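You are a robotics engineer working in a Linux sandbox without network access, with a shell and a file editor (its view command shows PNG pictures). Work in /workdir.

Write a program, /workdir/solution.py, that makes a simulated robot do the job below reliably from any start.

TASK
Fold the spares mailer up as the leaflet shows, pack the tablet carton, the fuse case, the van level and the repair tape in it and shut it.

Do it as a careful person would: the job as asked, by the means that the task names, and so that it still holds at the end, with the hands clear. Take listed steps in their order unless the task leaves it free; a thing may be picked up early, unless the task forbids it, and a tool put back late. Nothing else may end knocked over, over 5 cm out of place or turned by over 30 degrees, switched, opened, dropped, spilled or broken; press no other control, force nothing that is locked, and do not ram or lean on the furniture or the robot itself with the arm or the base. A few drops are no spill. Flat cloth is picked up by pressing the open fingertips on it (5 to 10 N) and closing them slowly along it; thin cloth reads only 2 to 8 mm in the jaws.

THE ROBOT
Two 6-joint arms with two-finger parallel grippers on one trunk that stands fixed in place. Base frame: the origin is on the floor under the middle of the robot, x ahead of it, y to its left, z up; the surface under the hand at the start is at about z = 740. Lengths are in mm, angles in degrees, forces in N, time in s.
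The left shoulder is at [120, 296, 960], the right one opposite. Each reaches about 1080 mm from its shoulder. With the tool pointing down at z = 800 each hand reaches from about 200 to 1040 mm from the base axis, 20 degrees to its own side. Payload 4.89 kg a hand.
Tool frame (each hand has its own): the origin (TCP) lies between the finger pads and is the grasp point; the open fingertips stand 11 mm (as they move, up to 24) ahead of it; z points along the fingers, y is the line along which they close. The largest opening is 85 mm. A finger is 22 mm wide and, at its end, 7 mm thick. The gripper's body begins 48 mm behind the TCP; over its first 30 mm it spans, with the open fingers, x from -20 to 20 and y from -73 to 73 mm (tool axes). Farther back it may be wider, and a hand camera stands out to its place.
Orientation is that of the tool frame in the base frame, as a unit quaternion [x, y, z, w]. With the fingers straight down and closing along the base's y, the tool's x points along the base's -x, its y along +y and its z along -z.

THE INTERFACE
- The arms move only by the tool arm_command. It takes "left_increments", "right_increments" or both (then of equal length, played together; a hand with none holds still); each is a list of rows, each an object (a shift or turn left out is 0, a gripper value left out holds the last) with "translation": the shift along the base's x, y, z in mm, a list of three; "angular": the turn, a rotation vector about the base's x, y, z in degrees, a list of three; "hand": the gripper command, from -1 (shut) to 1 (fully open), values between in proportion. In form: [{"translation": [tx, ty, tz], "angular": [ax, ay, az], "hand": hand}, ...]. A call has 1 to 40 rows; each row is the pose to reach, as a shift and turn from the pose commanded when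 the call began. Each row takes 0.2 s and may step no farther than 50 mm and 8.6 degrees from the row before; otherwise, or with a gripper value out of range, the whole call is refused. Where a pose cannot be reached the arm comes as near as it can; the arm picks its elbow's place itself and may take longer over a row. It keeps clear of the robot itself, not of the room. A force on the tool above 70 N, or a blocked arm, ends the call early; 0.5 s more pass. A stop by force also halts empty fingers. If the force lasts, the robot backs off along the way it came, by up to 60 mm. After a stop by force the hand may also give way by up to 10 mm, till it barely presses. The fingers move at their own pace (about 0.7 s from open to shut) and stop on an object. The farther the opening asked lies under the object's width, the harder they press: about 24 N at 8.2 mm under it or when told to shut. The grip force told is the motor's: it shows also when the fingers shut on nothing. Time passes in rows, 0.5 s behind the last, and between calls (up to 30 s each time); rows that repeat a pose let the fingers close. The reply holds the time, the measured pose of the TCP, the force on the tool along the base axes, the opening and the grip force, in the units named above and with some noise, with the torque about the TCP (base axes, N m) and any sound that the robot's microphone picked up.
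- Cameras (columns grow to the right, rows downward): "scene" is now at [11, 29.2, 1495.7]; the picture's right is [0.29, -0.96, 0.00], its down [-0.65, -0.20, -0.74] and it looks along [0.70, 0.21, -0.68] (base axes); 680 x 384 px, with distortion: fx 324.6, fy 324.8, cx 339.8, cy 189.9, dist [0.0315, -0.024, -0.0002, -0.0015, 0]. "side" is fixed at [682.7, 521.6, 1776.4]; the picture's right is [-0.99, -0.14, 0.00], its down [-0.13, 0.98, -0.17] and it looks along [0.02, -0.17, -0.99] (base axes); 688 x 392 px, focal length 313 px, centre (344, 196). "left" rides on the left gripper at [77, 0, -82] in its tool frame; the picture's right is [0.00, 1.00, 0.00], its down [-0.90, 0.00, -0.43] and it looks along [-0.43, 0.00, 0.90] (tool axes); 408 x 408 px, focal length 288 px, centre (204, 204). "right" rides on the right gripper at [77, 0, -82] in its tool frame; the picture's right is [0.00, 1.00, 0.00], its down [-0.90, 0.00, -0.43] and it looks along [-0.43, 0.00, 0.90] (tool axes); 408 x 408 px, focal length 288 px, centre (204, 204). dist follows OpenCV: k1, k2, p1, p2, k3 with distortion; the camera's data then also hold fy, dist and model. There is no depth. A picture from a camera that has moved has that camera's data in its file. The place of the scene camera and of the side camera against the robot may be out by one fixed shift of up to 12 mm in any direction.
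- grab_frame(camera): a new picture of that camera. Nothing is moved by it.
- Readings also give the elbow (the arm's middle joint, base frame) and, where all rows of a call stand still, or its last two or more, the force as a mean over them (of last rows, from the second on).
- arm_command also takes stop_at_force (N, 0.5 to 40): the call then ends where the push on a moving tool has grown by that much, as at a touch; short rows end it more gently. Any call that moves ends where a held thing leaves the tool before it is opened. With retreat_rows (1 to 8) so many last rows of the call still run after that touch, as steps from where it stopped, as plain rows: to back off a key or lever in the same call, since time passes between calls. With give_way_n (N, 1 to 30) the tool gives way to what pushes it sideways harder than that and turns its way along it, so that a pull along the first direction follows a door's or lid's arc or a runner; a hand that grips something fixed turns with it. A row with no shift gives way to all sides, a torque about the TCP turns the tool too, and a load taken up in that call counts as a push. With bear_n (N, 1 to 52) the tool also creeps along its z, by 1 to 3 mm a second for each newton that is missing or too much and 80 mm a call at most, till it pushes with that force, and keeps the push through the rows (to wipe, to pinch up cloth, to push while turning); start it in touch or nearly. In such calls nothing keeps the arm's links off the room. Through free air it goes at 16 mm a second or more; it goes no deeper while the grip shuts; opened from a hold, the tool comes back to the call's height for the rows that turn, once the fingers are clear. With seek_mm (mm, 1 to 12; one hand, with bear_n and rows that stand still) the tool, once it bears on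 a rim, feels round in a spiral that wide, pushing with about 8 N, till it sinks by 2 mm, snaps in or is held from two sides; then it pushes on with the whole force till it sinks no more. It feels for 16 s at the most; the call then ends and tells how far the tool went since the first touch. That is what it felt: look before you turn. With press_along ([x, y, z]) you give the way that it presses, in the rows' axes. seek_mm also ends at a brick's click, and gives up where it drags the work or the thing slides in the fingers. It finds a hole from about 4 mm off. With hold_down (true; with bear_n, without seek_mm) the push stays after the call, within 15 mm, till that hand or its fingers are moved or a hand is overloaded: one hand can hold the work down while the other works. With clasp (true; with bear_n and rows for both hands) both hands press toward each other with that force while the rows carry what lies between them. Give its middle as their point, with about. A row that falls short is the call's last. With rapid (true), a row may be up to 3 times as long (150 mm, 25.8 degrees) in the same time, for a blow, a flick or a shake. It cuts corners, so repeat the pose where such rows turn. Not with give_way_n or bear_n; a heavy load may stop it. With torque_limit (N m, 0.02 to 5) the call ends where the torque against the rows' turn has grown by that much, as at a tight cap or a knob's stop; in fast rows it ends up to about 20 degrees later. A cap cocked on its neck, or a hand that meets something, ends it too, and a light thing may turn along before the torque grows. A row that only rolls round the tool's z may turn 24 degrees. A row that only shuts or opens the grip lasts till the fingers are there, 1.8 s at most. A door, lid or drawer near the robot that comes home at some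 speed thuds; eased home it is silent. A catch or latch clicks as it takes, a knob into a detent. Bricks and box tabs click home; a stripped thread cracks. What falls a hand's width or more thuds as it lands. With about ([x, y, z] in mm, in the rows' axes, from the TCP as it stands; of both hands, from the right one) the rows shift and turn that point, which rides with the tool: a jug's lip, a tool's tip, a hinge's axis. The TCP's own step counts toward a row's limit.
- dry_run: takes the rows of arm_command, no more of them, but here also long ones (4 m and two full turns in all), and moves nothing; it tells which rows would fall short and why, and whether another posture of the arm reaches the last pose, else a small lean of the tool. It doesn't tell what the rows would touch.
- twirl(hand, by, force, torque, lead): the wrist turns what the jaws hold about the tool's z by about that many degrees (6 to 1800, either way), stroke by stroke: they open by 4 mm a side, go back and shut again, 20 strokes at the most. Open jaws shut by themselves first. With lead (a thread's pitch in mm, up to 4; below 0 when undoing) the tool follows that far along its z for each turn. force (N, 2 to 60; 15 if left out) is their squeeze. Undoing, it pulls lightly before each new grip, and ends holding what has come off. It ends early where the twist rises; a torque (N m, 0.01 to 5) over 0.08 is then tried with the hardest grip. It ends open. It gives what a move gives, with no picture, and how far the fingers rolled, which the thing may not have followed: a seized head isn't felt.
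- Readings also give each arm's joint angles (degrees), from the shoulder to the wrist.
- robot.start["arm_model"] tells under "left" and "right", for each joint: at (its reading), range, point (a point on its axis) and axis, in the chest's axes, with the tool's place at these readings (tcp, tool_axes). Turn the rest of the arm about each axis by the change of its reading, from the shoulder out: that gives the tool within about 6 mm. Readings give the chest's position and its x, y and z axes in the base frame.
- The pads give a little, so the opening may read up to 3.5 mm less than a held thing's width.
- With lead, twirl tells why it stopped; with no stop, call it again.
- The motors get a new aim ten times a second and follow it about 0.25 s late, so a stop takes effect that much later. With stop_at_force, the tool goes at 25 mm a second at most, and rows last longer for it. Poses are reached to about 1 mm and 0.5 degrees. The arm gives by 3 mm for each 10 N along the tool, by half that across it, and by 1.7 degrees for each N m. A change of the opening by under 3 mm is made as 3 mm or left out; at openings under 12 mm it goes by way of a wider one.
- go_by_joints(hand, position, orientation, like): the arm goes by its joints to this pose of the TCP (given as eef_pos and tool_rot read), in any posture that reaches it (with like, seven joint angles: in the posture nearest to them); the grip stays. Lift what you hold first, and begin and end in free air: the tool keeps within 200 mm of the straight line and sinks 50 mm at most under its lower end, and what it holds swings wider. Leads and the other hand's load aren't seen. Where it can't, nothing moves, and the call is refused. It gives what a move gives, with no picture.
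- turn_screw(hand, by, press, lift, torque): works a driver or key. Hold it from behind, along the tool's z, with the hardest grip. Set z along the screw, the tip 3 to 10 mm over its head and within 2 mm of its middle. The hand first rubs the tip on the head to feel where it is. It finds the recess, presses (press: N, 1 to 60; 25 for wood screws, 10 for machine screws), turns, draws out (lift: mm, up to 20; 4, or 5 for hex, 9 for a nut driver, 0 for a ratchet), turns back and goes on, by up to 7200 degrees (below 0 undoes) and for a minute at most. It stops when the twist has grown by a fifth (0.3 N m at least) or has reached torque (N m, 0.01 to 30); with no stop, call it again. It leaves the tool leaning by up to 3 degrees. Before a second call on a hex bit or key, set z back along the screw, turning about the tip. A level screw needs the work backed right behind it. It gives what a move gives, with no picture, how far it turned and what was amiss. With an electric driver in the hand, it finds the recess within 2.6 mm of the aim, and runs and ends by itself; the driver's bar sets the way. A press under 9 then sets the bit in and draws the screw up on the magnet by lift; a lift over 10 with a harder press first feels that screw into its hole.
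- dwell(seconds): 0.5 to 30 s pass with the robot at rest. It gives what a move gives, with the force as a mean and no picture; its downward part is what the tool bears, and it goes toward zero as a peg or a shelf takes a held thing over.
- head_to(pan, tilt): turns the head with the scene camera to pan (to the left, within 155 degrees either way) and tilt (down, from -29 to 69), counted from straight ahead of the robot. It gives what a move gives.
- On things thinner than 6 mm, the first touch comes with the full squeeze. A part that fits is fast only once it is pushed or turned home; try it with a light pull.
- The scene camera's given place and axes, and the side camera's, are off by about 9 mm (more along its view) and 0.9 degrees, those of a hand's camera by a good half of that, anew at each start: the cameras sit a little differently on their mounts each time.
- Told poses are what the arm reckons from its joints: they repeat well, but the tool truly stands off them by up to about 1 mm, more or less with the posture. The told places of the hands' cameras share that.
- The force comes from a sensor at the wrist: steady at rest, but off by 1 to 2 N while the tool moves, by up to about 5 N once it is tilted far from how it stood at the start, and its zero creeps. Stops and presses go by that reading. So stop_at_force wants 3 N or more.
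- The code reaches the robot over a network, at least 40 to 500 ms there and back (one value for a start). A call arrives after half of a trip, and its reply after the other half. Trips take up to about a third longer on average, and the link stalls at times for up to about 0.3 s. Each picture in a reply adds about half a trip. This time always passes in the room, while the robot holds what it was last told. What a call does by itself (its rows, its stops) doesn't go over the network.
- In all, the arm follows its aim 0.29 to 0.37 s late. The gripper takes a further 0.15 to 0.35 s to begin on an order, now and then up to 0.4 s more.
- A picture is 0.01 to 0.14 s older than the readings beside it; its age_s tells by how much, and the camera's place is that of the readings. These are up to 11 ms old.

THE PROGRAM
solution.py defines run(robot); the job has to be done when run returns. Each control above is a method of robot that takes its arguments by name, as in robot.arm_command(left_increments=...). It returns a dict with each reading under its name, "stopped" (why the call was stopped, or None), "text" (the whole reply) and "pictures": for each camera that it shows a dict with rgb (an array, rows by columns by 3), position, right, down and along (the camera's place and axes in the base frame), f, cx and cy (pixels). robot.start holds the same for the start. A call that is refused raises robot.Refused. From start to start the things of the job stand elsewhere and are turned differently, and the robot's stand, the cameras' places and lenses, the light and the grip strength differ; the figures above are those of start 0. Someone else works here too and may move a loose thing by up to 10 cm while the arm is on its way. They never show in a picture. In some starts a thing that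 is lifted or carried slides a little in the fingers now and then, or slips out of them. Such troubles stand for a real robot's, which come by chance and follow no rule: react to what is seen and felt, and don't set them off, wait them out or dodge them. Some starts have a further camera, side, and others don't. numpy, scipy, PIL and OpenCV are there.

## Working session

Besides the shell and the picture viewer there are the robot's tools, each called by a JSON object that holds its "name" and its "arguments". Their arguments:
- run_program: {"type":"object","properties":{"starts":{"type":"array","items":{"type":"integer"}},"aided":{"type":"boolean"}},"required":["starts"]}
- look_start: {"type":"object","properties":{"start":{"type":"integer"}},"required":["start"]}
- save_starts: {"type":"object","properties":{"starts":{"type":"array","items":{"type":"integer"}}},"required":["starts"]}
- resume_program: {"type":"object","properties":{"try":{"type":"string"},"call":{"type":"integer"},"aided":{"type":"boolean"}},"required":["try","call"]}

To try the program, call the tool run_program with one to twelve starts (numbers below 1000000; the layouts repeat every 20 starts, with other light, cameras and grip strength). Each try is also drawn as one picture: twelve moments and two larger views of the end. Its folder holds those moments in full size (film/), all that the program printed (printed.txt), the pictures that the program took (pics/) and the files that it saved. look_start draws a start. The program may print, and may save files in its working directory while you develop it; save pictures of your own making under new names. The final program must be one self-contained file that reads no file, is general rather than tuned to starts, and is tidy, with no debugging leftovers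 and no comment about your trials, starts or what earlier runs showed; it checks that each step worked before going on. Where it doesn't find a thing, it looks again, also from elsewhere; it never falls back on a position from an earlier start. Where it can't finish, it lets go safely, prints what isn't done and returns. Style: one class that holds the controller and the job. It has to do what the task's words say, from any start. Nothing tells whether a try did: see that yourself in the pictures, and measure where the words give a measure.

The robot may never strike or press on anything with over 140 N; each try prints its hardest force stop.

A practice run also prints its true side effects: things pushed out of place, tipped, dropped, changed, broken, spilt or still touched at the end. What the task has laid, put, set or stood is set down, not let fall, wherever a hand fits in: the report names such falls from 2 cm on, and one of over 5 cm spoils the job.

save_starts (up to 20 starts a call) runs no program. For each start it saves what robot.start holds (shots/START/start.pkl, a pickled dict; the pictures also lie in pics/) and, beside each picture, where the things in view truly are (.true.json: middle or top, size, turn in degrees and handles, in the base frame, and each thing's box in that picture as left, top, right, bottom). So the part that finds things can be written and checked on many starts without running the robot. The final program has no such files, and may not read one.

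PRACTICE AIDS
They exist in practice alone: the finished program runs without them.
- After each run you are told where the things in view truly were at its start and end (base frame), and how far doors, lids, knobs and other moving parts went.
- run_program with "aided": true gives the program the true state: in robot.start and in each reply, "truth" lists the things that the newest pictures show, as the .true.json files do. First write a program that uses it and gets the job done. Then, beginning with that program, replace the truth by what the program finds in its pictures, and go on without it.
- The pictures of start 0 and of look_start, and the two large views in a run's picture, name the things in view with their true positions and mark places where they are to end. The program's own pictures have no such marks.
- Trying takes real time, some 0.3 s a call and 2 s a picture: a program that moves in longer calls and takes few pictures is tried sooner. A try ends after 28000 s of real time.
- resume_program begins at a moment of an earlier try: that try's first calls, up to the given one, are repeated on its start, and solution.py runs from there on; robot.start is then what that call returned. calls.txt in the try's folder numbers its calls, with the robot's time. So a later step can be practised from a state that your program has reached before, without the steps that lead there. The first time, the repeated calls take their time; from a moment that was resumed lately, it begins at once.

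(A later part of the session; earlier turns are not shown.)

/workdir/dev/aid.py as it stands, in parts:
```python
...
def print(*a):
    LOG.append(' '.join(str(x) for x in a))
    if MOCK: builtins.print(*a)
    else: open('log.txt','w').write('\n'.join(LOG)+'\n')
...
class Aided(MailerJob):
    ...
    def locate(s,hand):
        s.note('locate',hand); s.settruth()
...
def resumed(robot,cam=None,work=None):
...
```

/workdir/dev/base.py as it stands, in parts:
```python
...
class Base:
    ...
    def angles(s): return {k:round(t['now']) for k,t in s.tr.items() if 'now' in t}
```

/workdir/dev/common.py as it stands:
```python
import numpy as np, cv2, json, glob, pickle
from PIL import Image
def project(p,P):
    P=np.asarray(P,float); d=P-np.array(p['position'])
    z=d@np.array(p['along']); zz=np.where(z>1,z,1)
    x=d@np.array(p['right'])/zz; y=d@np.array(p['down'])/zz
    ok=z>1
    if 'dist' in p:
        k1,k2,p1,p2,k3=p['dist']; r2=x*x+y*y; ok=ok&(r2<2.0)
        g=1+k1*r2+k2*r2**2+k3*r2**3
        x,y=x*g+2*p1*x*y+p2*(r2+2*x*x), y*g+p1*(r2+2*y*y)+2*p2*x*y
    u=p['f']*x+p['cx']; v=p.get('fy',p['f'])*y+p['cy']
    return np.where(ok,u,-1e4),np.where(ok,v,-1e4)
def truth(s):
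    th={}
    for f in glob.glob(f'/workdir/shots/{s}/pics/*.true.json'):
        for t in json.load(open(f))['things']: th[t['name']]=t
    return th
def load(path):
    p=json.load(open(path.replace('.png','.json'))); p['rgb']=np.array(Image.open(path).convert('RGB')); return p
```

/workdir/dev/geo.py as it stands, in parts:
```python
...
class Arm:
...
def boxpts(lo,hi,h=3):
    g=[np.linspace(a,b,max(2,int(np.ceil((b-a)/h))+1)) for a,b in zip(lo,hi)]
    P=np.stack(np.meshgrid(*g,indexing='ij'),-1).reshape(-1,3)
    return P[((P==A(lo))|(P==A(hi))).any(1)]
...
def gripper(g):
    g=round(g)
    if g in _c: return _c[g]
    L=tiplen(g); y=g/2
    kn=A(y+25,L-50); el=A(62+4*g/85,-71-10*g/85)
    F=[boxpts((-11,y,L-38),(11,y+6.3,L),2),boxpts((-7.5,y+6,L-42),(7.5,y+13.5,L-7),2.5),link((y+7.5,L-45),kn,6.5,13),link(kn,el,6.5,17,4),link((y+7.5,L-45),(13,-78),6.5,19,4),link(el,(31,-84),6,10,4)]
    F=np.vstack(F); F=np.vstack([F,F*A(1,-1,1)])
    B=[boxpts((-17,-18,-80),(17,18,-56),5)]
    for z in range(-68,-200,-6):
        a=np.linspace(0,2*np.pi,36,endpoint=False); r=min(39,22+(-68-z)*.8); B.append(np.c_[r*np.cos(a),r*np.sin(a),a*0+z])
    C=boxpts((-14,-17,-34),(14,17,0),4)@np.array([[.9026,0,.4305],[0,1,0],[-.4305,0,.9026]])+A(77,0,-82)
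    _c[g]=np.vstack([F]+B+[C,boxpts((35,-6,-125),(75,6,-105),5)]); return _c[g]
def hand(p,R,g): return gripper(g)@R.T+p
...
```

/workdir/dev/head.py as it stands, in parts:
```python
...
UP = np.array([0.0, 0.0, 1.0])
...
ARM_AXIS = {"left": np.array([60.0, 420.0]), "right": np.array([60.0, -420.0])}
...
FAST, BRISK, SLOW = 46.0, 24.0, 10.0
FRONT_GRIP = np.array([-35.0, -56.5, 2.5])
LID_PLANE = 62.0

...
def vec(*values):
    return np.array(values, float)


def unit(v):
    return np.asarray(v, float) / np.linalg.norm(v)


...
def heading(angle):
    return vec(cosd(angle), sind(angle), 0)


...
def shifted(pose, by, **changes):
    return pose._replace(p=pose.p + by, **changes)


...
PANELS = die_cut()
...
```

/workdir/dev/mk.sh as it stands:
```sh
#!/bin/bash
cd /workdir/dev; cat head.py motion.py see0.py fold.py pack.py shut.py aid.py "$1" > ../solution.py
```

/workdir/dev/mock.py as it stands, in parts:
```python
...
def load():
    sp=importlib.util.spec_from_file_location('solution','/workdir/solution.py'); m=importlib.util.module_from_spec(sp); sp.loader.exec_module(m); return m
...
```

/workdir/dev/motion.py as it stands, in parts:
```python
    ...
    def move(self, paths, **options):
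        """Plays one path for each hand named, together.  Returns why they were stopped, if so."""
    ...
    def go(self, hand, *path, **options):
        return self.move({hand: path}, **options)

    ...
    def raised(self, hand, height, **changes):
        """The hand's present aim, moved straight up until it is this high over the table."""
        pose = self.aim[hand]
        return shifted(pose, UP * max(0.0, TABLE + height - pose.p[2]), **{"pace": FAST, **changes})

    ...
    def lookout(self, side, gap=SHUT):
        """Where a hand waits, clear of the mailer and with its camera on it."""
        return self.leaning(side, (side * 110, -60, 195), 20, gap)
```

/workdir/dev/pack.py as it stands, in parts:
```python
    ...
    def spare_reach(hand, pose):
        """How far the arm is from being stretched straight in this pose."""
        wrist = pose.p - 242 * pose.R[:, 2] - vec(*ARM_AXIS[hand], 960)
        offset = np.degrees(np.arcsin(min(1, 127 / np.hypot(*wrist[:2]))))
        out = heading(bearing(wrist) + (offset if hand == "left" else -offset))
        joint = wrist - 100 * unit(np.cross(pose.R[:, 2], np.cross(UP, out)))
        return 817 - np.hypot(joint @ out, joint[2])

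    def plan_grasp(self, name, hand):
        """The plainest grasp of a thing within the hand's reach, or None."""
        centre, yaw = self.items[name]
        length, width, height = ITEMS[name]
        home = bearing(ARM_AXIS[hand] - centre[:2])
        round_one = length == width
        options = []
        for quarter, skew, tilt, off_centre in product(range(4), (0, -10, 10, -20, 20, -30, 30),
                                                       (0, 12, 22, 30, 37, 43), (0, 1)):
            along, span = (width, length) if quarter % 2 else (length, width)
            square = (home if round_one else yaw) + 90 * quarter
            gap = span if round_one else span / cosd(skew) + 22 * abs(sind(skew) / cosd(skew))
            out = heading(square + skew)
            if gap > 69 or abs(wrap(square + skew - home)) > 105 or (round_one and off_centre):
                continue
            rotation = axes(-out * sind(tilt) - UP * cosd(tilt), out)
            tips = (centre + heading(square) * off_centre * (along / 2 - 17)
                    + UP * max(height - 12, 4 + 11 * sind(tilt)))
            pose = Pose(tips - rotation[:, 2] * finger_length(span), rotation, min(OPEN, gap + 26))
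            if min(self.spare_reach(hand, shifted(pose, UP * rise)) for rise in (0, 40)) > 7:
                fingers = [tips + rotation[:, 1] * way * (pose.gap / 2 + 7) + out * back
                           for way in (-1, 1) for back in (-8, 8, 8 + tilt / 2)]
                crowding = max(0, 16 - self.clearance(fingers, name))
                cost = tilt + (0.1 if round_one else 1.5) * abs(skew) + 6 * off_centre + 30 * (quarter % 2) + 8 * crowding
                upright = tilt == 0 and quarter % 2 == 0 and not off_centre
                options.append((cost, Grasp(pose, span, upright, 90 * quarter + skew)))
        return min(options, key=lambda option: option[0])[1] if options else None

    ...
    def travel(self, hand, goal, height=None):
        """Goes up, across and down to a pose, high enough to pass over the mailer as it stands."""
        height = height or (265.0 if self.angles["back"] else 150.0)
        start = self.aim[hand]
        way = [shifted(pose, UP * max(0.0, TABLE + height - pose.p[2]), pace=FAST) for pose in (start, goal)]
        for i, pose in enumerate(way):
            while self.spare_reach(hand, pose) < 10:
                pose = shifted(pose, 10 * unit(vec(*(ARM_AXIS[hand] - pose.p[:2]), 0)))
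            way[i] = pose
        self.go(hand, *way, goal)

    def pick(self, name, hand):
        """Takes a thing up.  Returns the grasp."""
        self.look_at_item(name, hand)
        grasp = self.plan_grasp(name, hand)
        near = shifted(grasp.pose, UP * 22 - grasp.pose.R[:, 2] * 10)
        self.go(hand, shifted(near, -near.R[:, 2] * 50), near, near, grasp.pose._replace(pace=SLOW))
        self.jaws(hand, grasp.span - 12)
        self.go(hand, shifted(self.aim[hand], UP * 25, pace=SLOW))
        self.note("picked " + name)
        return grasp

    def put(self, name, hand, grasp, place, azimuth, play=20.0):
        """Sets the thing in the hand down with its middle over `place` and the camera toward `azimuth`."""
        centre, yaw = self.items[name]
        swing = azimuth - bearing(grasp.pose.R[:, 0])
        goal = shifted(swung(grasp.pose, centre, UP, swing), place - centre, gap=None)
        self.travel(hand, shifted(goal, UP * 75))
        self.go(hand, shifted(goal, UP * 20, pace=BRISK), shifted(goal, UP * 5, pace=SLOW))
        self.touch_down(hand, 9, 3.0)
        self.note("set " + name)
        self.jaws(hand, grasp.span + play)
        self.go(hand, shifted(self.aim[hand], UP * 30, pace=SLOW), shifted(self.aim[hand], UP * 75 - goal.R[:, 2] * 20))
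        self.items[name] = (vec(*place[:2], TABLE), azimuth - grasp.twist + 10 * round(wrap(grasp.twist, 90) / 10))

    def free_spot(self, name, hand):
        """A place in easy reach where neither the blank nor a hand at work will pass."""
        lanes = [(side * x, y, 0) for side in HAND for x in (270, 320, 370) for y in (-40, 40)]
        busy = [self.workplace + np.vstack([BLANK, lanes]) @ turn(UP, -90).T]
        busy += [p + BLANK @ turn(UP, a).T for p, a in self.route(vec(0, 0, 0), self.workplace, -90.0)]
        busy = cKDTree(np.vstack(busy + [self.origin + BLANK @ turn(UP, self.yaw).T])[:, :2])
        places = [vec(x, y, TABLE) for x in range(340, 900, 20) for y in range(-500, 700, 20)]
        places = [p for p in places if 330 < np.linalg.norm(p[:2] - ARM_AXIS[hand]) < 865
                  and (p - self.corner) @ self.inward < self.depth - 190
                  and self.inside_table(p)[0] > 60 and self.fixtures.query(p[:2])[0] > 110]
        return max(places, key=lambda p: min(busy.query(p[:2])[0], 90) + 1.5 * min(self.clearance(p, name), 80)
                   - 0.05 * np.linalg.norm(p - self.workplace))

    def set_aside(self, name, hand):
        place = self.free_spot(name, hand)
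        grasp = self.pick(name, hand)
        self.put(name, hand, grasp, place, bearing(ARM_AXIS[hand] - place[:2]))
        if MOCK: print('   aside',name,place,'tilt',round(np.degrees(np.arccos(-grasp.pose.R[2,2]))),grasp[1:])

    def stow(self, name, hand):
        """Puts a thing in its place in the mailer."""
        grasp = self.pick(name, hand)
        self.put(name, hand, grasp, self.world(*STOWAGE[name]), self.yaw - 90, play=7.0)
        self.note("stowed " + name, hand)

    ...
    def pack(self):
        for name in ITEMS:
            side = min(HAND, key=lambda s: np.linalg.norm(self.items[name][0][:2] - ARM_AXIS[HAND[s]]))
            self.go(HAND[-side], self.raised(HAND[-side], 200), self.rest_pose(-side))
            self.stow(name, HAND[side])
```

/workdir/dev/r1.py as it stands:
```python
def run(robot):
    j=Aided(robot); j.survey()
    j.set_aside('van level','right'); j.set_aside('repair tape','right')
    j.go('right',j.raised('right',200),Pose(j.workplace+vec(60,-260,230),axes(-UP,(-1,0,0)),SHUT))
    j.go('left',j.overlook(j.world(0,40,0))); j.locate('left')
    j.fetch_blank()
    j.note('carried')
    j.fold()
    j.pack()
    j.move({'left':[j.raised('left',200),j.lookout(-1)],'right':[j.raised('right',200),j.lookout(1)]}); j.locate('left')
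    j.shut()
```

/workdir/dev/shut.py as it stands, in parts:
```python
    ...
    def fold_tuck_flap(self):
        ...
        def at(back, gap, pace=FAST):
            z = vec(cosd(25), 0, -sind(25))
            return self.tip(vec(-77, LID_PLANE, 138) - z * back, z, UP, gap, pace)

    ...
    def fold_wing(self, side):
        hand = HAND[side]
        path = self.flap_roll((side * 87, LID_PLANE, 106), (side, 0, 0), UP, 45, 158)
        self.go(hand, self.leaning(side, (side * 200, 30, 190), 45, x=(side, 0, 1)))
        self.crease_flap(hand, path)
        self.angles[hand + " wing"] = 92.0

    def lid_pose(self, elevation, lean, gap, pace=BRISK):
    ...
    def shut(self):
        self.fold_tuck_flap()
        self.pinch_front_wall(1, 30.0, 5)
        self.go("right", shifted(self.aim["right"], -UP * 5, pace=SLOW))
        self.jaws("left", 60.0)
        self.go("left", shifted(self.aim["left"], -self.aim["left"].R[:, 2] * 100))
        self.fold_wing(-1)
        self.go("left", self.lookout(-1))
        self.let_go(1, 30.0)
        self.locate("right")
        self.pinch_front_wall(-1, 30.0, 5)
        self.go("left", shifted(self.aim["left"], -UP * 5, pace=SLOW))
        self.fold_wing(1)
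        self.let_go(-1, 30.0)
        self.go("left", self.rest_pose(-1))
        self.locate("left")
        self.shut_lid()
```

```bash
cd /workdir/dev; python3 -c "
import json,glob
S=json.load(open('../runs/018_start4/shots.json')); F=[f for f in sorted(glob.glob('../runs/018_start4/pics/*.png')) if '/000_' not in f]
print(len(S),len(F))
for s,f in zip(S,F): print(s['n'],f.split('/')[-1],s['camera'],s['caller'][:3],end=' ;; ')
"; python3 -c "
from PIL import Image
print(Image.open('/workdir/runs/018_start4/film/06_470s.png').size)"
```

```text
97 97
3 003_scene.png scene ['survey', 'survey', 'run'] ;; 5 005_right.png right ['find_item', 'look_at_item', 'pick'] ;; 15 018_right.png right ['find_item', 'look_at_item', 'pick'] ;; 26 034_left.png left ['note', 'locate', 'run'] ;; 31 041_left.png left ['note', 'locate', 'slide_out'] ;; 38 052_scene.png scene ['note', 'crease_front_wall', 'fold'] ;; 41 056_right.png right ['note', 'locate', 'fold'] ;; 44 060_scene.png scene ['note', 'fold_ear', 'fold'] ;; 46 062_right.png right ['note', 'fold_ear', 'fold'] ;; 47 063_scene.png scene ['note', 'fold_ear', 'fold'] ;; 50 067_left.png left ['note', 'locate', 'fold'] ;; 53 070_left.png left ['find_item', 'look_at_item', 'pick'] ;; 63 082_left.png left ['find_item', 'look_at_item', 'pick'] ;; 74 096_right.png right ['note', 'locate', 'fold'] ;; 79 102_scene.png scene ['note', 'fold_ear', 'fold'] ;; 81 104_left.png left ['note', 'fold_ear', 'fold'] ;; 82 105_scene.png scene ['note', 'fold_ear', 'fold'] ;; 84 107_left.png left ['note', 'raise_back_wall', 'fold'] ;; 85 108_scene.png scene ['note', 'raise_back_wall', 'fold'] ;; 88 111_left.png left ['note', 'raise_back_wall', 'fold'] ;; 89 112_scene.png scene ['note', 'raise_back_wall', 'fold'] ;; 91 114_left.png left ['note', 'raise_back_wall',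 'fold'] ;; 92 115_scene.png scene ['note', 'raise_back_wall', 'fold'] ;; 94 117_left.png left ['note', 'raise_back_wall', 'fold'] ;; 95 118_scene.png scene ['note', 'raise_back_wall', 'fold'] ;; 98 121_right.png right ['note', 'locate', 'fold'] ;; 101 125_scene.png scene ['note', 'fold_ear', 'fold'] ;; 103 127_right.png right ['note', 'fold_ear', 'fold'] ;; 104 128_scene.png scene ['note', 'fold_ear', 'fold'] ;; 106 130_right.png right ['note', 'roll_side_wall', 'fold'] ;; 109 133_right.png right ['note', 'roll_side_wall', 'fold'] ;; 110 134_left.png left ['note', 'roll_side_wall', 'fold'] ;; 112 137_scene.png scene ['note', 'roll_side_wall', 'fold'] ;; 114 139_scene.png scene ['note', 'roll_side_wall', 'fold'] ;; 116 141_scene.png scene ['note', 'roll_side_wall', 'fold'] ;; 118 143_scene.png scene ['note', 'roll_side_wall', 'fold'] ;; 120 145_scene.png scene ['note', 'roll_side_wall', 'fold'] ;; 121 146_left.png left ['note', 'roll_side_wall', 'fold'] ;; 124 149_left.png left ['note', 'locate', 'fold'] ;; 127 153_scene.png scene ['note', 'fold_ear', 'fold'] ;; 129 155_left.png left ['note', 'fold_ear', 'fold'] ;; 130 156_scene.png scene ['note', 'fold_ear', 'fold'] ;; 132 158_left.png left ['note', 'roll_side_wall', 'fold'] ;; 135 161_left.png left ['note', 'roll_side_wall', 'fold'] ;; 136 162_right.png right ['note', 'roll_side_wall', 'fold'] ;; 138 164_scene.png scene ['note', 'roll_side_wall', 'fold'] ;; 140 166_scene.png scene ['note', 'roll_side_wall', 'fold'] ;; 142 168_scene.png scene ['note', 'roll_side_wall', 'fold'] ;; 144 170_scene.png scene ['note', 'roll_side_wall', 'fold'] ;; 146 172_scene.png scene ['note', 'roll_side_wall', 'fold'] ;; 147 173_right.png right ['note', 'roll_side_wall', 'fold'] ;; 152 178_right.png right ['note', 'locate', 'fold'] ;; 153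 179_left.png left ['note', 'locate', 'fold'] ;; 156 182_left.png left ['find_item', 'look_at_item', 'pick'] ;; 165 192_left.png left ['note', 'stow', 'pack'] ;; 168 196_left.png left ['find_item', 'look_at_item', 'pick'] ;; 177 206_left.png left ['note', 'stow', 'pack'] ;; 180 209_right.png right ['find_item', 'look_at_item', 'pick'] ;; 189 219_right.png right ['note', 'stow', 'pack'] ;; 192 222_right.png right ['find_item', 'look_at_item', 'pick'] ;; 201 232_right.png right ['note', 'stow', 'pack'] ;; 203 234_left.png left ['note', 'locate', 'run'] ;; 206 237_scene.png scene ['note', 'fold_tuck_flap', 'shut'] ;; 207 238_right.png right ['note', 'fold_tuck_flap', 'shut'] ;; 210 241_scene.png scene ['note', 'crease_flap', 'fold_tuck_flap'] ;; 212 243_scene.png scene ['note', 'crease_flap', 'fold_tuck_flap'] ;; 215 246_scene.png scene ['note', 'crease_flap', 'fold_tuck_flap'] ;; 217 248_scene.png scene ['note', 'crease_flap', 'fold_tuck_flap'] ;; 226 257_scene.png scene ['note', 'crease_flap', 'fold_wing'] ;; 228 259_scene.png scene ['note', 'crease_flap', 'fold_wing'] ;; 231 262_scene.png scene ['note', 'crease_flap', 'fold_wing'] ;; 233 264_scene.png scene ['note', 'crease_flap', 'fold_wing'] ;; 237 268_right.png right ['note', 'locate', 'shut'] ;; 243 274_scene.png scene ['note', 'crease_flap', 'fold_wing'] ;; 245 276_scene.png scene ['note', 'crease_flap', 'fold_wing'] ;; 248 279_scene.png scene ['note', 'crease_flap', 'fold_wing'] ;; 250 281_scene.png scene ['note', 'crease_flap', 'fold_wing'] ;; 254 285_left.png left ['note', 'locate', 'shut'] ;; 256 287_scene.png scene ['note', 'shut_lid', 'shut'] ;; 257 288_left.png left ['note', 'shut_lid', 'shut'] ;; 259 290_scene.png scene ['note', 'shut_lid', 'shut'] ;; 260 291_left.png left ['note', 'shut_lid', 'shut'] ;; 262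 293_scene.png scene ['note', 'shut_lid', 'shut'] ;; 263 294_left.png left ['note', 'shut_lid', 'shut'] ;; 265 296_scene.png scene ['note', 'shut_lid', 'shut'] ;; 266 297_left.png left ['note', 'shut_lid', 'shut'] ;; 268 299_scene.png scene ['note', 'shut_lid', 'shut'] ;; 269 300_left.png left ['note', 'shut_lid', 'shut'] ;; 271 302_scene.png scene ['note', 'shut_lid', 'shut'] ;; 272 303_left.png left ['note', 'shut_lid', 'shut'] ;; 275 306_scene.png scene ['note', 'shut_lid', 'shut'] ;; 276 307_left.png left ['note', 'shut_lid', 'shut'] ;; 278 309_scene.png scene ['note', 'shut_lid', 'shut'] ;; 279 310_left.png left ['note', 'shut_lid', 'shut'] ;; 281 312_scene.png scene ['note', 'shut_lid', 'shut'] ;; 282 313_left.png left ['note', 'shut_lid', 'shut'] ;; 283 314_right.png right ['note', 'shut_lid', 'shut'] ;; (640, 400)
```

View /workdir/runs/018_start4/film/06_470s.png

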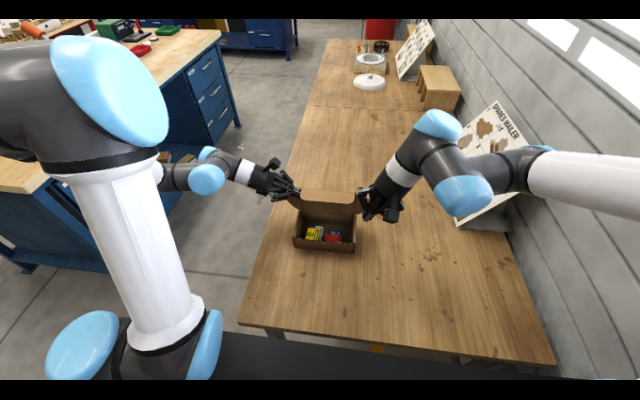

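```bash
cd /workdir/dev; cat > ov.py <<'E'
import json,glob,sys,numpy as np,cv2
from PIL import Image
from common import *
from geo import gripper,Rot,boxpts
run=sys.argv[1]
S=json.load(open(f'../runs/{run}/shots.json')); F=[f for f in sorted(glob.glob(f'../runs/{run}/pics/*.png')) if '/000_' not in f]
out=[]
for s,f in zip(S,F):
    if f.split('/')[-1][:3] not in sys.argv[3:]: continue
    p=load(f); r=s['readings']; h=sys.argv[2]
    pos=np.array(r[h+'_eef_pos']); R=Rot.from_quat(r[h+'_tool_rot']).as_matrix()
    u,v=project(p,pos-R[:,2]*60); W=60; K=8
    im=cv2.warpAffine(p['rgb'],np.array([[K,0,K*(W-u+.5)],[0,K,K*(W-v+.5)]],float),(2*W*K,2*W*K),flags=cv2.INTER_CUBIC)
    im=np.clip(255*(im/255.)**.6,0,255).astype('u1')
    im2=im.copy()
    for x in (-100,-80,-60,-40,0,40,60,80,100):
      for z in range(-180,21,20):
        a,b=project(p,pos+R@np.array([x,0,z])); cv2.circle(im2,(int(K*(a-u+W)),int(K*(b-v+W))),3,(255,0,0) if x==0 else ((0,255,0) if z!=-80 else (255,255,0)),-1)
    out.append(cv2.resize(im2,(640,640),interpolation=cv2.INTER_AREA))
Image.fromarray(np.hstack(out)).save('/tmp/m.png')
E
python3 ov.py 018_start4 right 241 246 287
```

```text
(no output)
```

View /tmp/m.png

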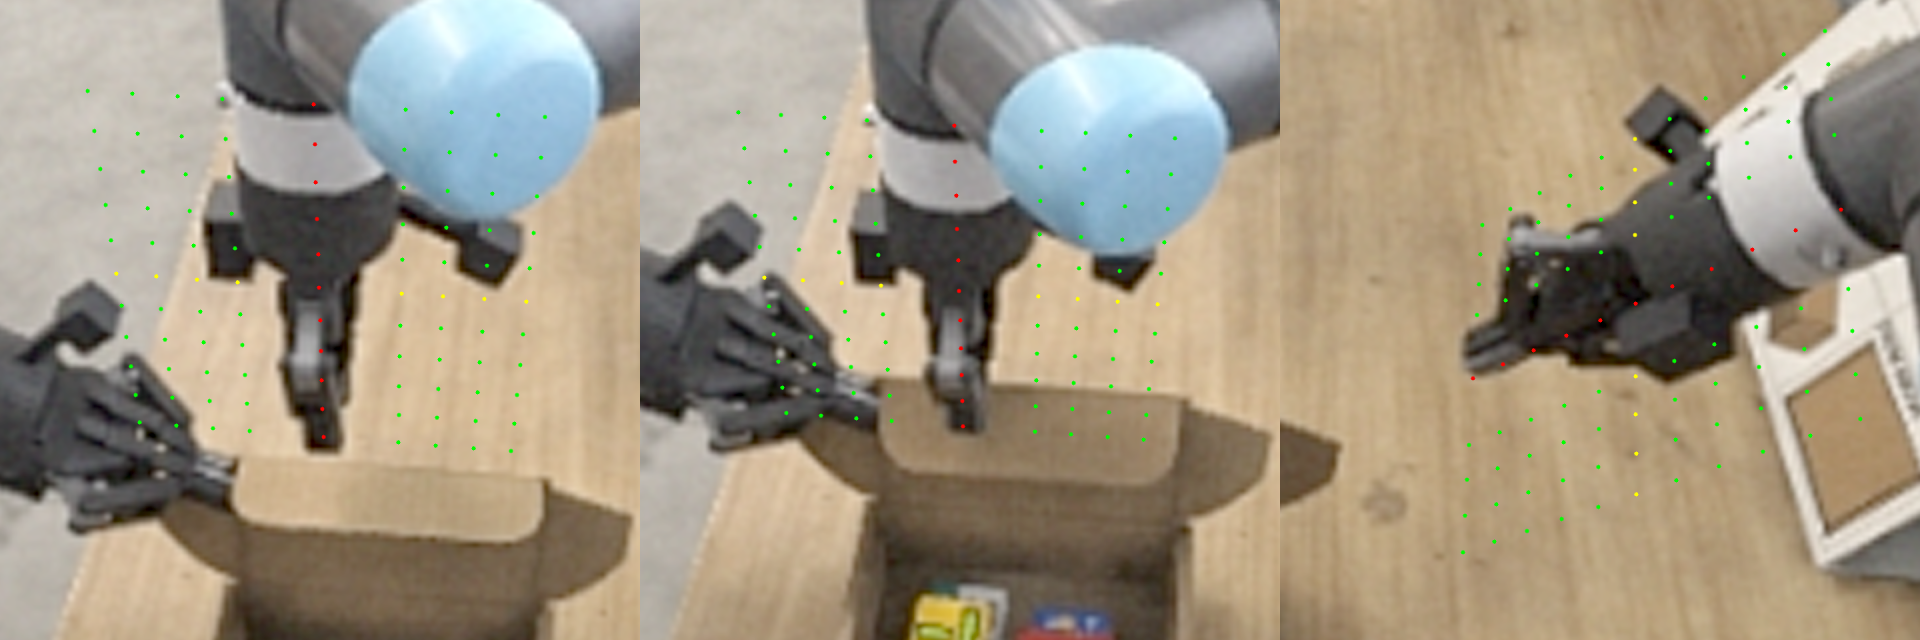

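```bash
cd /workdir/dev; grep -h "tape" ../runs/018_start*/log.txt | cut -c1-40,110-260; python3 - <<'E'
import re
s=open('geo.py').read()
s=s.replace("_c[g]=np.vstack([F]+B+[C,","_c[g]=np.vstack([F]+B+[C,boxpts((-54,-21,-128),(-30,21,-83),4),")
open('geo.py','w').write(s)
s=open('pack.py').read()
s=s.replace('''    def plan_grasp(self, name, hand):
        """The plainest grasp of a thing within the hand's reach, or None."""''','''    def plan_grasp(self, name, hand, packing=False):
        """The plainest grasp of a thing within the hand's reach, or None."""''')
s=s.replace('''        for quarter, skew, tilt, off_centre in product(range(4), (0, -10, 10, -20, 20, -30, 30),
                                                       (0, 12, 22, 30, 37, 43), (0, 1)):''','''        for quarter, skew, tilt, off_centre in product(range(4), (0, -10, 10, -20, 20, -30, 30),
                                                       (20,) if packing else (0, 12, 22, 30, 37, 43), (0, 1)):
            if packing and (quarter % 2 or off_centre):
                continue''')
s=s.replace('''    def pick(self, name, hand):''','''    def pick(self, name, hand, packing=False):''').replace("grasp = self.plan_grasp(name, hand)","grasp = self.plan_grasp(name, hand, packing)")
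s=s.replace('''        grasp = self.pick(name, hand)
        self.put(name, hand, grasp, self.world''','''        grasp = self.pick(name, hand, packing=True)
        self.put(name, hand, grasp, self.world''')
s=s.replace("self.go(hand, *way, goal)","self.go(hand, way[0], way[0], way[1], way[1], goal)")
s=s.replace('''        self.travel(hand, shifted(goal, UP * 75))
        self.go(hand, shifted(goal, UP * 20, pace=BRISK), shifted(goal, UP * 5, pace=SLOW))''','''        above = shifted(goal, UP * 75 + heading(azimuth) * 15)
        self.travel(hand, above)
        self.go(hand, shifted(goal, UP * 30, pace=BRISK), shifted(goal, UP * 5, pace=SLOW))''')
s=s.replace("shifted(self.aim[hand], UP * 30, pace=SLOW), shifted(self.aim[hand], UP * 75 - goal.R[:, 2] * 20))","shifted(self.aim[hand], UP * 30, pace=SLOW), shifted(self.aim[hand], UP * 95 + heading(azimuth) * 20))")
open('pack.py','w').write(s)
s=open('shut.py').read()
s=s.replace("x=(side, 0, 1)","x=(-side, 0, 1)").replace("vec(-77, LID_PLANE, 138)","vec(-77, LID_PLANE, 106)")
open('shut.py','w').write(s)
s=open('head.py').read()
s=s.replace("LID_PLANE = 62.0","LID_PLANE = 57.5")
open('head.py','w').write(s)
E
cat > r2.py <<'E'
def run(robot):
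    j=resumed(robot)
    for n in PANELS:
        if 'wing' not in n and n not in('base','lid','tuck'): j.angles[n]=90.0
    j.pack()
    j.move({'left':[j.raised('left',200),j.lookout(-1)],'right':[j.raised('right',200),j.lookout(1)]}); j.locate('left')
    j.shut()
E
./mk.sh r1.py; python3 mock.py 2 4 2>&1 | grep -v armbox | tail -50 | cut -c1-230
```

```text
18 t34 picked repair tape: off [0. 0. 1.
21 t41 set repair tape: off [0. 0. 1.] 0
197 t387 picked repair tape: off [-189. rfe=90 lwt=81 liw=99 | L [ 1. -1.  0.] 0.0 R [-0. -0. -1.] 42.0
200 t394 set repair tape: off [-189.  17k=89 lfe=90 lid=2 | L [ 2. -0.  0.] 0.0 R [0. 0. 0.] 42.0
203 t397 stowed repair tape: off [-189. lfe=90 tuck=69 lid=2 | L [ 2. -1.  0.] 0.0 R [-0.  0. -0.] 60.9
18 t41 picked repair tape: off [0. 0. 1.
21 t48 set repair tape: off [0. 0. 1.] 0
195 t444 picked repair tape: off [ 2. 48t=89 | L [ 0. -1.  0.] 0.0 R [ 0. -1. -1.] 46.4
198 t453 set repair tape: off [ 2. 44.  8 tuck=126 lfe=90 | L [ 1. -0. -0.] 0.0 R [-0. -0.  0.] 45.7
201 t457 stowed repair tape: off [ 2. 44e=90 back=89 | L [ 1. -0.  0.] 0.0 R [-0. -1. -1.] 61.2
== start 4
table [206.6 270.9 740. ] 0.5 824.0 work [460.  70. 740.]
   leaflet foot 678 389
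   aside van level [ 340. -220.  740.] tilt 0 (44.0, True, 0)
   aside repair tape [ 780. -340.  740.] tilt 0 (54.0, True, 0)
      call 33 28 ['fold_ear:439', 'fold:543'] {'hands': (22.0, 27)} {}
   aside fuse case [820. 180. 740.] tilt 37 (44.0, False, 0)
   aside tablet carton [840.  60. 740.] tilt 43 (46.0, False, 180)
      call 103 1 ['put:648', 'stow:674'] {} {'l:feL': (0, 0), 'l:topL': (0, 0), 'l:inL': (0, 0)}
      call 104 5 ['put:649', 'stow:674'] {} {'l:topL': (0, 0), 'l:inL': (0, 0)}
      call 113 1 ['put:648', 'stow:674'] {} {'l:feR': (0, 0), 'l:topR': (0, 0), 'l:inR': (0, 0)}
      call 114 5 ['put:649', 'stow:674'] {} {'l:topR': (0, 0), 'l:inR': (0, 0)}
      call 117 10 ['pick:632', 'stow:673'] {'right limit2': (0.3, 8)} {}
      call 118 1 ['pick:633', 'stow:673'] {'right limit2': (0.3, 0)} {}
      call 119 3 ['pick:634', 'stow:673'] {'right limit2': (0.4, 0)} {}
      call 120 19 ['travel:625', 'put:644'] {'right limit2': (3.3, 0)} {}
      call 137 1 ['fold_tuck_flap:724', 'shut:765'] {} {'l:lid': (0, 0), 'l:wingL': (0, 0)}
      call 139 16 ['crease_flap:706', 'fold_tuck_flap:728'] {} {'r:tuck': (11, 13)}
      call 141 7 ['crease_flap:710', 'fold_tuck_flap:728'] {} {'r:tuck': (2, 6), 'r:lid': (3, 6)}
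      call 142 7 ['crease_flap:714', 'fold_tuck_flap:728'] {} {'r:lid': (0, 0), 'r:tuck': (0, 1)}
      call 146 1 ['shut:767'] {} {'r:front': (0, 0)}
      call 150 12 ['crease_flap:706', 'fold_wing:735'] {} {'l:wingL': (4, 10)}
      call 152 7 ['crease_flap:710', 'fold_wing:735'] {} {'l:wingL': (1, 6), 'l:lid': (4, 6)}
      call 153 7 ['crease_flap:714', 'fold_wing:735'] {} {'l:lid': (0, 0), 'l:wingL': (0, 1)}
      call 159 1 ['shut:775'] {} {'l:front': (0, 0)}
      call 161 12 ['crease_flap:706', 'fold_wing:735'] {} {'r:wingR': (4, 10)}
      call 163 7 ['crease_flap:710', 'fold_wing:735'] {} {'r:wingR': (1, 6), 'r:lid': (4, 6)}
      call 164 7 ['crease_flap:714', 'fold_wing:735'] {} {'r:lid': (0, 0), 'r:wingR': (0, 1)}
      call 168 32 ['shut_lid:747', 'shut:780'] {} {'r:tuck': (29, 31), 'r:lid': (31, 31)}
      call 169 8 ['shut_lid:751', 'shut:780'] {} {'r:lid': (0, 6), 'r:tuck': (0, 7)}
      call 170 8 ['shut_lid:751', 'shut:780'] {} {'r:tuck': (0, 4)}
calls 175 t 520
```

```bash
cd /workdir/dev; python3 -c "
from geo import *
a=Arm('right'); print(a.lim); print(a.q0)
a=Arm('left'); print(a.lim); print(a.q0)
"; grep -h "picked repair" ../runs/01[678]_start*/log.txt | awk -F'|' '{print $2}'; python3 -c "
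from common import *
for s in (0,4,9): print({k:v['size'] for k,v in truth(s).items() if 'mailer' not in k})
print(truth(4)['repair tape'])"
```

```text
[[-170.  170.]
 [ -95.  112.]
 [   2.  164.]
 [ -66.  273.]
 [-170.  170.]
 [-175.  175.]]
[29.2 22.2 76.4 98.7 89.9 29.3]
[[-170.  170.]
 [ -95.  112.]
 [   2.  164.]
 [ -66.  273.]
 [-170.  170.]
 [-175.  175.]]
[-25.7   7.  104.5 111.5  90.  -25.6]
 L [ 0.  0. -0.] 85.1 R [-0.  0.  3.] 48.5
 L [0. 0. 0.] 85.3 R [-0. -0.  1.] 47.9
 L [ 0.  0. -0.] 85.3 R [-1. -0.  3.] 49.6
 L [ 0. -0.  0.] 85.3 R [0. 0. 0.] 44.6
 L [1. 0. 0.] 85.3 R [-0.  0. -0.] 48.4
 L [ 1. -1.  0.] 0.0 R [-0. -0. -1.] 42.0
 L [ 0.  0. -0.] 85.3 R [ 0. -0. -0.] 46.4
 L [ 0. -1.  0.] 0.0 R [ 0. -1. -1.] 46.4
{'tablet carton': [78.0, 46.0, 19.0], 'fuse case': [62.0, 44.0, 18.0], 'van level': [56.0, 44.0, 16.0], 'repair tape': [54.0, 54.0, 19.0]}
{'tablet carton': [78.0, 46.0, 19.0], 'fuse case': [62.0, 44.0, 18.0], 'van level': [56.0, 44.0, 16.0], 'repair tape': [54.0, 54.0, 19.0], 'leaflet': [420.0, 193.0, 265.0]}
{'tablet carton': [78.0, 46.0, 19.0], 'fuse case': [62.0, 44.0, 18.0], 'van level': [56.0, 44.0, 16.0], 'repair tape': [54.0, 54.0, 19.0], 'leaflet': [420.0, 193.0, 265.0]}
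{'name': 'repair tape', 'centre': [583.0, -121.0, 749.0], 'size': [54.0, 54.0, 19.0], 'yaw': -21.0, 'tilt': 0, 'foot_top_z': [740.0, 759.0]}
```

```bash
cd /workdir/dev; python3 - <<'E'
s=open('pack.py').read()
s=s.replace('''"""How far the arm is from being stretched straight in this pose."""''','''"""How far the arm is from being stretched straight, or folded right up, in this pose."""''')
s=s.replace("        return 817 - np.hypot(joint @ out, joint[2])","        stretch = np.hypot(joint @ out, joint[2])\n        return min(817 - stretch, stretch - 150)")
s=s.replace("if 330 < np.linalg.norm(p[:2] - ARM_AXIS[hand]) < 865","if 430 < np.linalg.norm(p[:2] - ARM_AXIS[hand]) < 865")
s=s.replace("grasp.span - 12)","grasp.span - (6 if name == 'repair tape' else 9))").replace("play=7.0","play=5.0")
s=s.replace('''            while self.spare_reach(hand, pose) < 10:
                pose = shifted(pose, 10 * unit(vec(*(ARM_AXIS[hand] - pose.p[:2]), 0)))''','''            while self.spare_reach(hand, pose) < 10 and np.linalg.norm(ARM_AXIS[hand] - pose.p[:2]) > 600:
                pose = shifted(pose, 10 * unit(vec(*(ARM_AXIS[hand] - pose.p[:2]), 0)))''')
open('pack.py','w').write(s)
E
./mk.sh r1.py; python3 mock.py 1 4 0 2>&1 | grep -v armbox | tail -50 | cut -c1-230; grep -n "" ../runs/018_start0/log.txt | sed -n '35,62p' | cut -c1-200; ./mk.sh r2.py
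```

```text
== start 4
table [206.6 270.9 740. ] 0.5 824.0 work [460.  70. 740.]
   leaflet foot 678 389
   aside van level [ 780. -340.  740.] tilt 0 (44.0, True, 0)
      call 15 15 ['travel:626', 'put:645'] {'right leaflet': (-6.5, 13)} {}
      call 16 5 ['put:646', 'set_aside:669'] {'right leaflet': (-13.9, 3)} {}
      call 17 1 ['touch_down:219', 'put:647'] {'right leaflet': (-13.9, 0)} {}
      call 18 1 ['put:649', 'set_aside:669'] {'right leaflet': (-13.9, 0)} {}
      call 19 5 ['put:650', 'set_aside:669'] {'right leaflet': (-13.9, 1)} {}
   aside repair tape [ 880. -340.  740.] tilt 0 (54.0, True, 0)
      call 20 11 [] {'right leaflet': (-3.0, 0)} {}
      call 33 28 ['fold_ear:439', 'fold:543'] {'hands': (22.0, 27)} {}
   aside fuse case [820. 180. 740.] tilt 37 (44.0, False, 0)
   aside tablet carton [840.  60. 740.] tilt 43 (46.0, False, 180)
      call 126 22 ['travel:626', 'look_at_item:614'] {'right leaflet': (0.1, 21)} {}
      call 127 10 ['pick:633', 'stow:674'] {'right leaflet': (13.8, 0)} {}
      call 130 24 ['travel:626', 'put:645'] {'right leaflet': (8.2, 5)} {}
      call 168 32 ['shut_lid:748', 'shut:781'] {'right limit5': (0.0, 8), 'right IK': (-427.6, 31)} {}
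      call 169 8 ['shut_lid:752', 'shut:781'] {'right IK': (-455.9, 7), 'right limit5': (0.0, 0)} {}
      call 170 8 ['shut_lid:752', 'shut:781'] {'right IK': (-478.8, 7), 'right limit5': (0.0, 0)} {}
      call 171 5 ['shut_lid:752', 'shut:781'] {'right IK': (-490.0, 4), 'right limit5': (0.0, 0)} {}
      call 172 4 ['shut_lid:752', 'shut:781'] {'right IK': (-492.3, 2), 'right limit5': (0.0, 0)} {}
      call 173 19 ['shut_lid:754', 'shut:781'] {'right IK': (-492.1, 1), 'right limit5': (0.0, 0)} {}
      call 174 2 ['touch_down:219', 'shut_lid:757'] {'right IK': (-478.5, 1), 'right limit5': (0.0, 0)} {}
      call 175 15 ['shut_lid:760', 'shut:781'] {'right IK': (-622.4, 9), 'right limit5': (0.0, 0), 'right jump': (-175.6, 10)} {}
calls 175 t 524
== start 0
table [237.9  44.6 740. ] 46.0 852.0 work [520.   0. 740.]
   leaflet foot 391 513
   aside van level [ 660. -240.  740.] tilt 0 (44.0, True, 180)
   aside repair tape [ 780. -220.  740.] tilt 0 (54.0, True, 0)
      call 26 21 ['pinch_overhang:398', 'fetch_blank:408'] {'left wristlow': (28.2, 20)} {}
      call 27 1 ['pinch_overhang:399', 'fetch_blank:408'] {'left wristlow': (28.2, 0)} {}
      call 33 28 ['fold_ear:439', 'fold:543'] {'hands': (22.0, 27)} {}
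   aside fuse case [660. 240. 740.] tilt 0 (44.0, True, 180)
   aside tablet carton [780. 220. 740.] tilt 43 (46.0, False, -20)
      call 168 32 ['shut_lid:748', 'shut:781'] {'right limit5': (0.0, 9), 'right IK': (-405.2, 31)} {}
      call 169 8 ['shut_lid:752', 'shut:781'] {'right IK': (-427.9, 7), 'right limit5': (0.0, 0)} {}
      call 170 8 ['shut_lid:752', 'shut:781'] {'right IK': (-446.5, 7), 'right limit5': (0.0, 0)} {}
      call 171 5 ['shut_lid:752', 'shut:781'] {'right IK': (-454.9, 4), 'right limit5': (0.0, 0)} {}
      call 172 4 ['shut_lid:752', 'shut:781'] {'right IK': (-456.0, 0), 'right limit5': (0.0, 0)} {}
      call 173 19 ['shut_lid:754', 'shut:781'] {'right IK': (-456.5, 2), 'right limit5': (0.0, 0)} {}
      call 174 2 ['touch_down:219', 'shut_lid:757'] {'right IK': (-446.5, 0), 'right limit5': (0.0, 0)} {}
      call 175 15 ['shut_lid:760', 'shut:781'] {'right IK': (-605.9, 10), 'right limit5': (0.0, 0), 'right jump': (-180.5, 11)} {}
calls 175 t 516
35:110 t240 under: off [-1. -1.  2.] 0 tilt 0 riw=7 rwt=8 low=1 lfe=92 lwt=1 row=13 back=89 liw=1 | L [ 0. -2. 16.] 3.2 R [ 0. -1. -1.] 0.0
36:112 t246 side 23: off [-1. -1.  1.] 0 tilt 0 riw=53 rwt=94 row=89 rbe=92 rfe=90 lfe=92 lwt=1 | L [ 2. -4. 16.] 3.2 R [-1.  1.  3.] 34.8
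37:114 t250 side 33: off [-0. -1.  1.] 0 tilt 0 rwt=74 riw=107 row=90 rbe=90 rfe=90 lfe=92 | L [ 2. -4. 15.] 3.2 R [-3. -1. 12.] 9.6
38:   TEXT 115 heard: click, click
39:116 t252 side 37: off [-0. -1.  1.] 0 tilt 0 riw=100 row=90 rwt=80 rbe=90 rfe=90 lfe=92 lwt=1 | L [ 2. -4. 15.] 3.2 R [-2. -1. 19.] 9.6
40:118 t254 side 39: off [-0. -1.  1.] 0 tilt 0 riw=100 row=90 rwt=80 rbe=90 rfe=90 lfe=92 lwt=1 | L [ 4. -4. 14.] 3.2 R [-3. -2. 26.] 9.6
41:120 t256 side 41: off [-0. -1.  1.] 0 tilt 0 riw=100 row=90 rwt=80 rbe=90 rfe=90 lfe=92 lwt=1 | L [ 3. -4. 14.] 3.2 R [2. 0. 5.] 9.6
42:121 t256 squeezed: off [-0. -1.  1.] 0 tilt 0 riw=100 row=90 rwt=80 rbe=90 rfe=90 lfe=92 lwt=1 | L [ 3. -4. 14.] 3.2 R [2. 0. 5.] 9.6
43:124 t263 locate: off [-0. -1.  1.] 0 tilt 0 riw=100 row=90 rwt=80 rbe=90 rfe=90 back=90 front=88 | L [ 2. -1.  0.] 29.9 R [ 0. -1.  7.] 9.6
44:127 t274 ear held: off [-0. -1.  1.] 0 tilt 0 riw=100 row=90 rwt=80 lbe=160 rbe=90 rfe=90 lfe=92 back=90 lwt=1 | L [ 2. -2.  2.] 0.0 R [-1. -1.  7.] 9.6
45:130 t277 ear: off [0. 0. 1.] 0 tilt 0 riw=100 row=90 rwt=80 rbe=90 rfe=90 back=90 front=88 | L [ 1. -1.  0.] 0.0 R [1. 0. 6.] 9.3
46:132 t281 tipped: off [ 1. -1. 16.] 0 tilt 8 riw=100 row=90 rwt=80 rbe=90 rfe=90 liw=1 lwt=1 back=90 front=88 | L [ 2. -2.  2.] 0.0 R [0. 1. 5.] 9.3
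47:136 t284 under: off [-0. -1.  3.] 0 tilt 1 riw=100 row=90 rwt=81 liw=6 rbe=90 rfe=90 lwt=7 low=12 back=90 | L [ 2. -1.  0.] 0.0 R [-1. -2. 10.] 9.6
48:138 t290 side 23: off [-0. -1.  1.] 0 tilt 0 riw=100 row=90 liw=48 rwt=81 lwt=98 low=89 rbe=90 rfe=90 lbe=91 lfe=90 | L [ 1. -1.  3.] 34.8 R [-3. -0. 10.] 9.6
49:140 t294 side 33: off [-2.  0.  1.] 0 tilt 0 riw=100 row=90 lwt=76 liw=94 rwt=81 low=89 rbe=90 rfe=90 lbe=90 lfe=89 | L [-0. -3. 11.] 15.9 R [-1.  6. 10.] 9.6
50:142 t296 side 37: off [-2.  0.  1.] 0 tilt 0 riw=100 row=90 liw=96 lwt=75 rwt=81 low=89 rbe=90 rfe=90 lbe=90 lfe=89 | L [-5. -0. 26.] 15.7 R [0. 6. 9.] 9.6
51:144 t297 side 39: off [-2.  0.  1.] 0 tilt 0 liw=97 riw=100 row=90 low=89 rwt=81 lwt=75 lbe=90 rbe=90 rfe=90 lfe=89 | L [-3. -3. 27.] 15.7 R [0. 6. 6.] 9.6
52:146 t298 side 41: off [-2.  0.  1.] 0 tilt 0 liw=104 riw=100 row=90 low=90 rwt=81 lwt=71 lbe=90 rbe=90 rfe=90 lfe=90 | L [ 2. -3.  6.] 13.6 R [-1.  6.  9.] 9.6
53:147 t298 squeezed: off [-1.  0.  1.] 0 tilt 0 liw=109 riw=100 row=90 low=90 rwt=81 lwt=71 lbe=90 rbe=90 rfe=90 lfe=90 | L [ 2. -3.  6.] 13.6 R [-1.  6.  9.] 9.6
54:152 t307 locate: off [-1. -1.  1.] 0 tilt 0 lwt=74 rwt=81 lfe=90 rfe=90 liw=105 low=90 | L [ 1. -1.  0.] 36.5 R [-0. -0.  0.] 36.5
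55:153 t307 locate: off [0. 0. 1.] 0 tilt 0 lwt=74 rwt=81 lfe=90 rfe=90 liw=105 low=90 | L [ 1. -1.  0.] 36.5 R [-0. -0.  0.] 36.5
56:159 t319 picked tablet carton: off [0. 0. 1.] 0 tilt 0 lbe=90 rwt=81 rfe=90 row=90 back=89 riw=99 low=90 | L [ 0. -0. -1.] 45.2 R [-0.  0.  0.] 0.0
57:   STOP 162 stopped in row 3 (left hand): the force on the tool changed by as much as was asked; the commanded pose now lies on the row's line
58:162 t326 set tablet carton: off [-1.  3.  2.] 0 tilt 0 liw=104 back=83 low=90 front=87 lwt=76 lbe=90 lfe=90 lid=-5 riw=99 row=90 | L [0. 0. 3.] 45.2 R [-0. -0.  0.] 0.0
59:165 t330 stowed tablet carton: off [-1. 51. 55.] -2 tilt 10 front=88 lwt=76 lfe=90 liw=103 low=90 lbe=90 back=85 rwt=81 | L [ 0.  0. -1.] 53.1 R [-0. -0. -0.] 0.0
60:   TEXT 170 heard: click, click
61:   STOP 171 stopped in row 3 (left hand): the held thing left the tool; the commanded pose is now the measured one
62:172 t343 picked fuse case: off [-178.  197.   23.] -16 tilt 5 front=91 lfe=90 liw=99 lwt=81 low=90 lbe=90 back=89 lid=2 rfe=90 riw=99 | L [ 0.  0. 21.] 37.7 R [ 0. -0.  0.] 0.0
```

```bash
cd /workdir/dev; python3 - <<'E'
s=open('shut.py').read()
s=s.replace('''        self.angles[hand + " wing"] = 92.0''','''        self.angles[hand + " wing"] = 92.0
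        self.go(hand, self.lookout(side))''').replace('''        self.go("left", self.lookout(-1))
''','')
open('shut.py','w').write(s)
E
./mk.sh r1.py; python3 mock.py 1 4 0 2>&1 | grep -v "armbox\|leaflet" | tail -50 | cut -c1-230;  ./mk.sh r2.py
```

```text
== start 4
table [206.6 270.9 740. ] 0.5 824.0 work [460.  70. 740.]
   aside van level [ 780. -340.  740.] tilt 0 (44.0, True, 0)
   aside repair tape [ 880. -340.  740.] tilt 0 (54.0, True, 0)
      call 33 28 ['fold_ear:439', 'fold:543'] {'hands': (22.0, 27)} {}
   aside fuse case [820. 180. 740.] tilt 37 (44.0, False, 0)
   aside tablet carton [840.  60. 740.] tilt 43 (46.0, False, 180)
calls 176 t 526
== start 0
table [237.9  44.6 740. ] 46.0 852.0 work [520.   0. 740.]
   aside van level [ 660. -240.  740.] tilt 0 (44.0, True, 180)
   aside repair tape [ 780. -220.  740.] tilt 0 (54.0, True, 0)
      call 26 21 ['pinch_overhang:398', 'fetch_blank:408'] {'left wristlow': (28.2, 20)} {}
      call 27 1 ['pinch_overhang:399', 'fetch_blank:408'] {'left wristlow': (28.2, 0)} {}
      call 33 28 ['fold_ear:439', 'fold:543'] {'hands': (22.0, 27)} {}
   aside fuse case [660. 240. 740.] tilt 0 (44.0, True, 180)
   aside tablet carton [780. 220. 740.] tilt 43 (46.0, False, -20)
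calls 176 t 518
```

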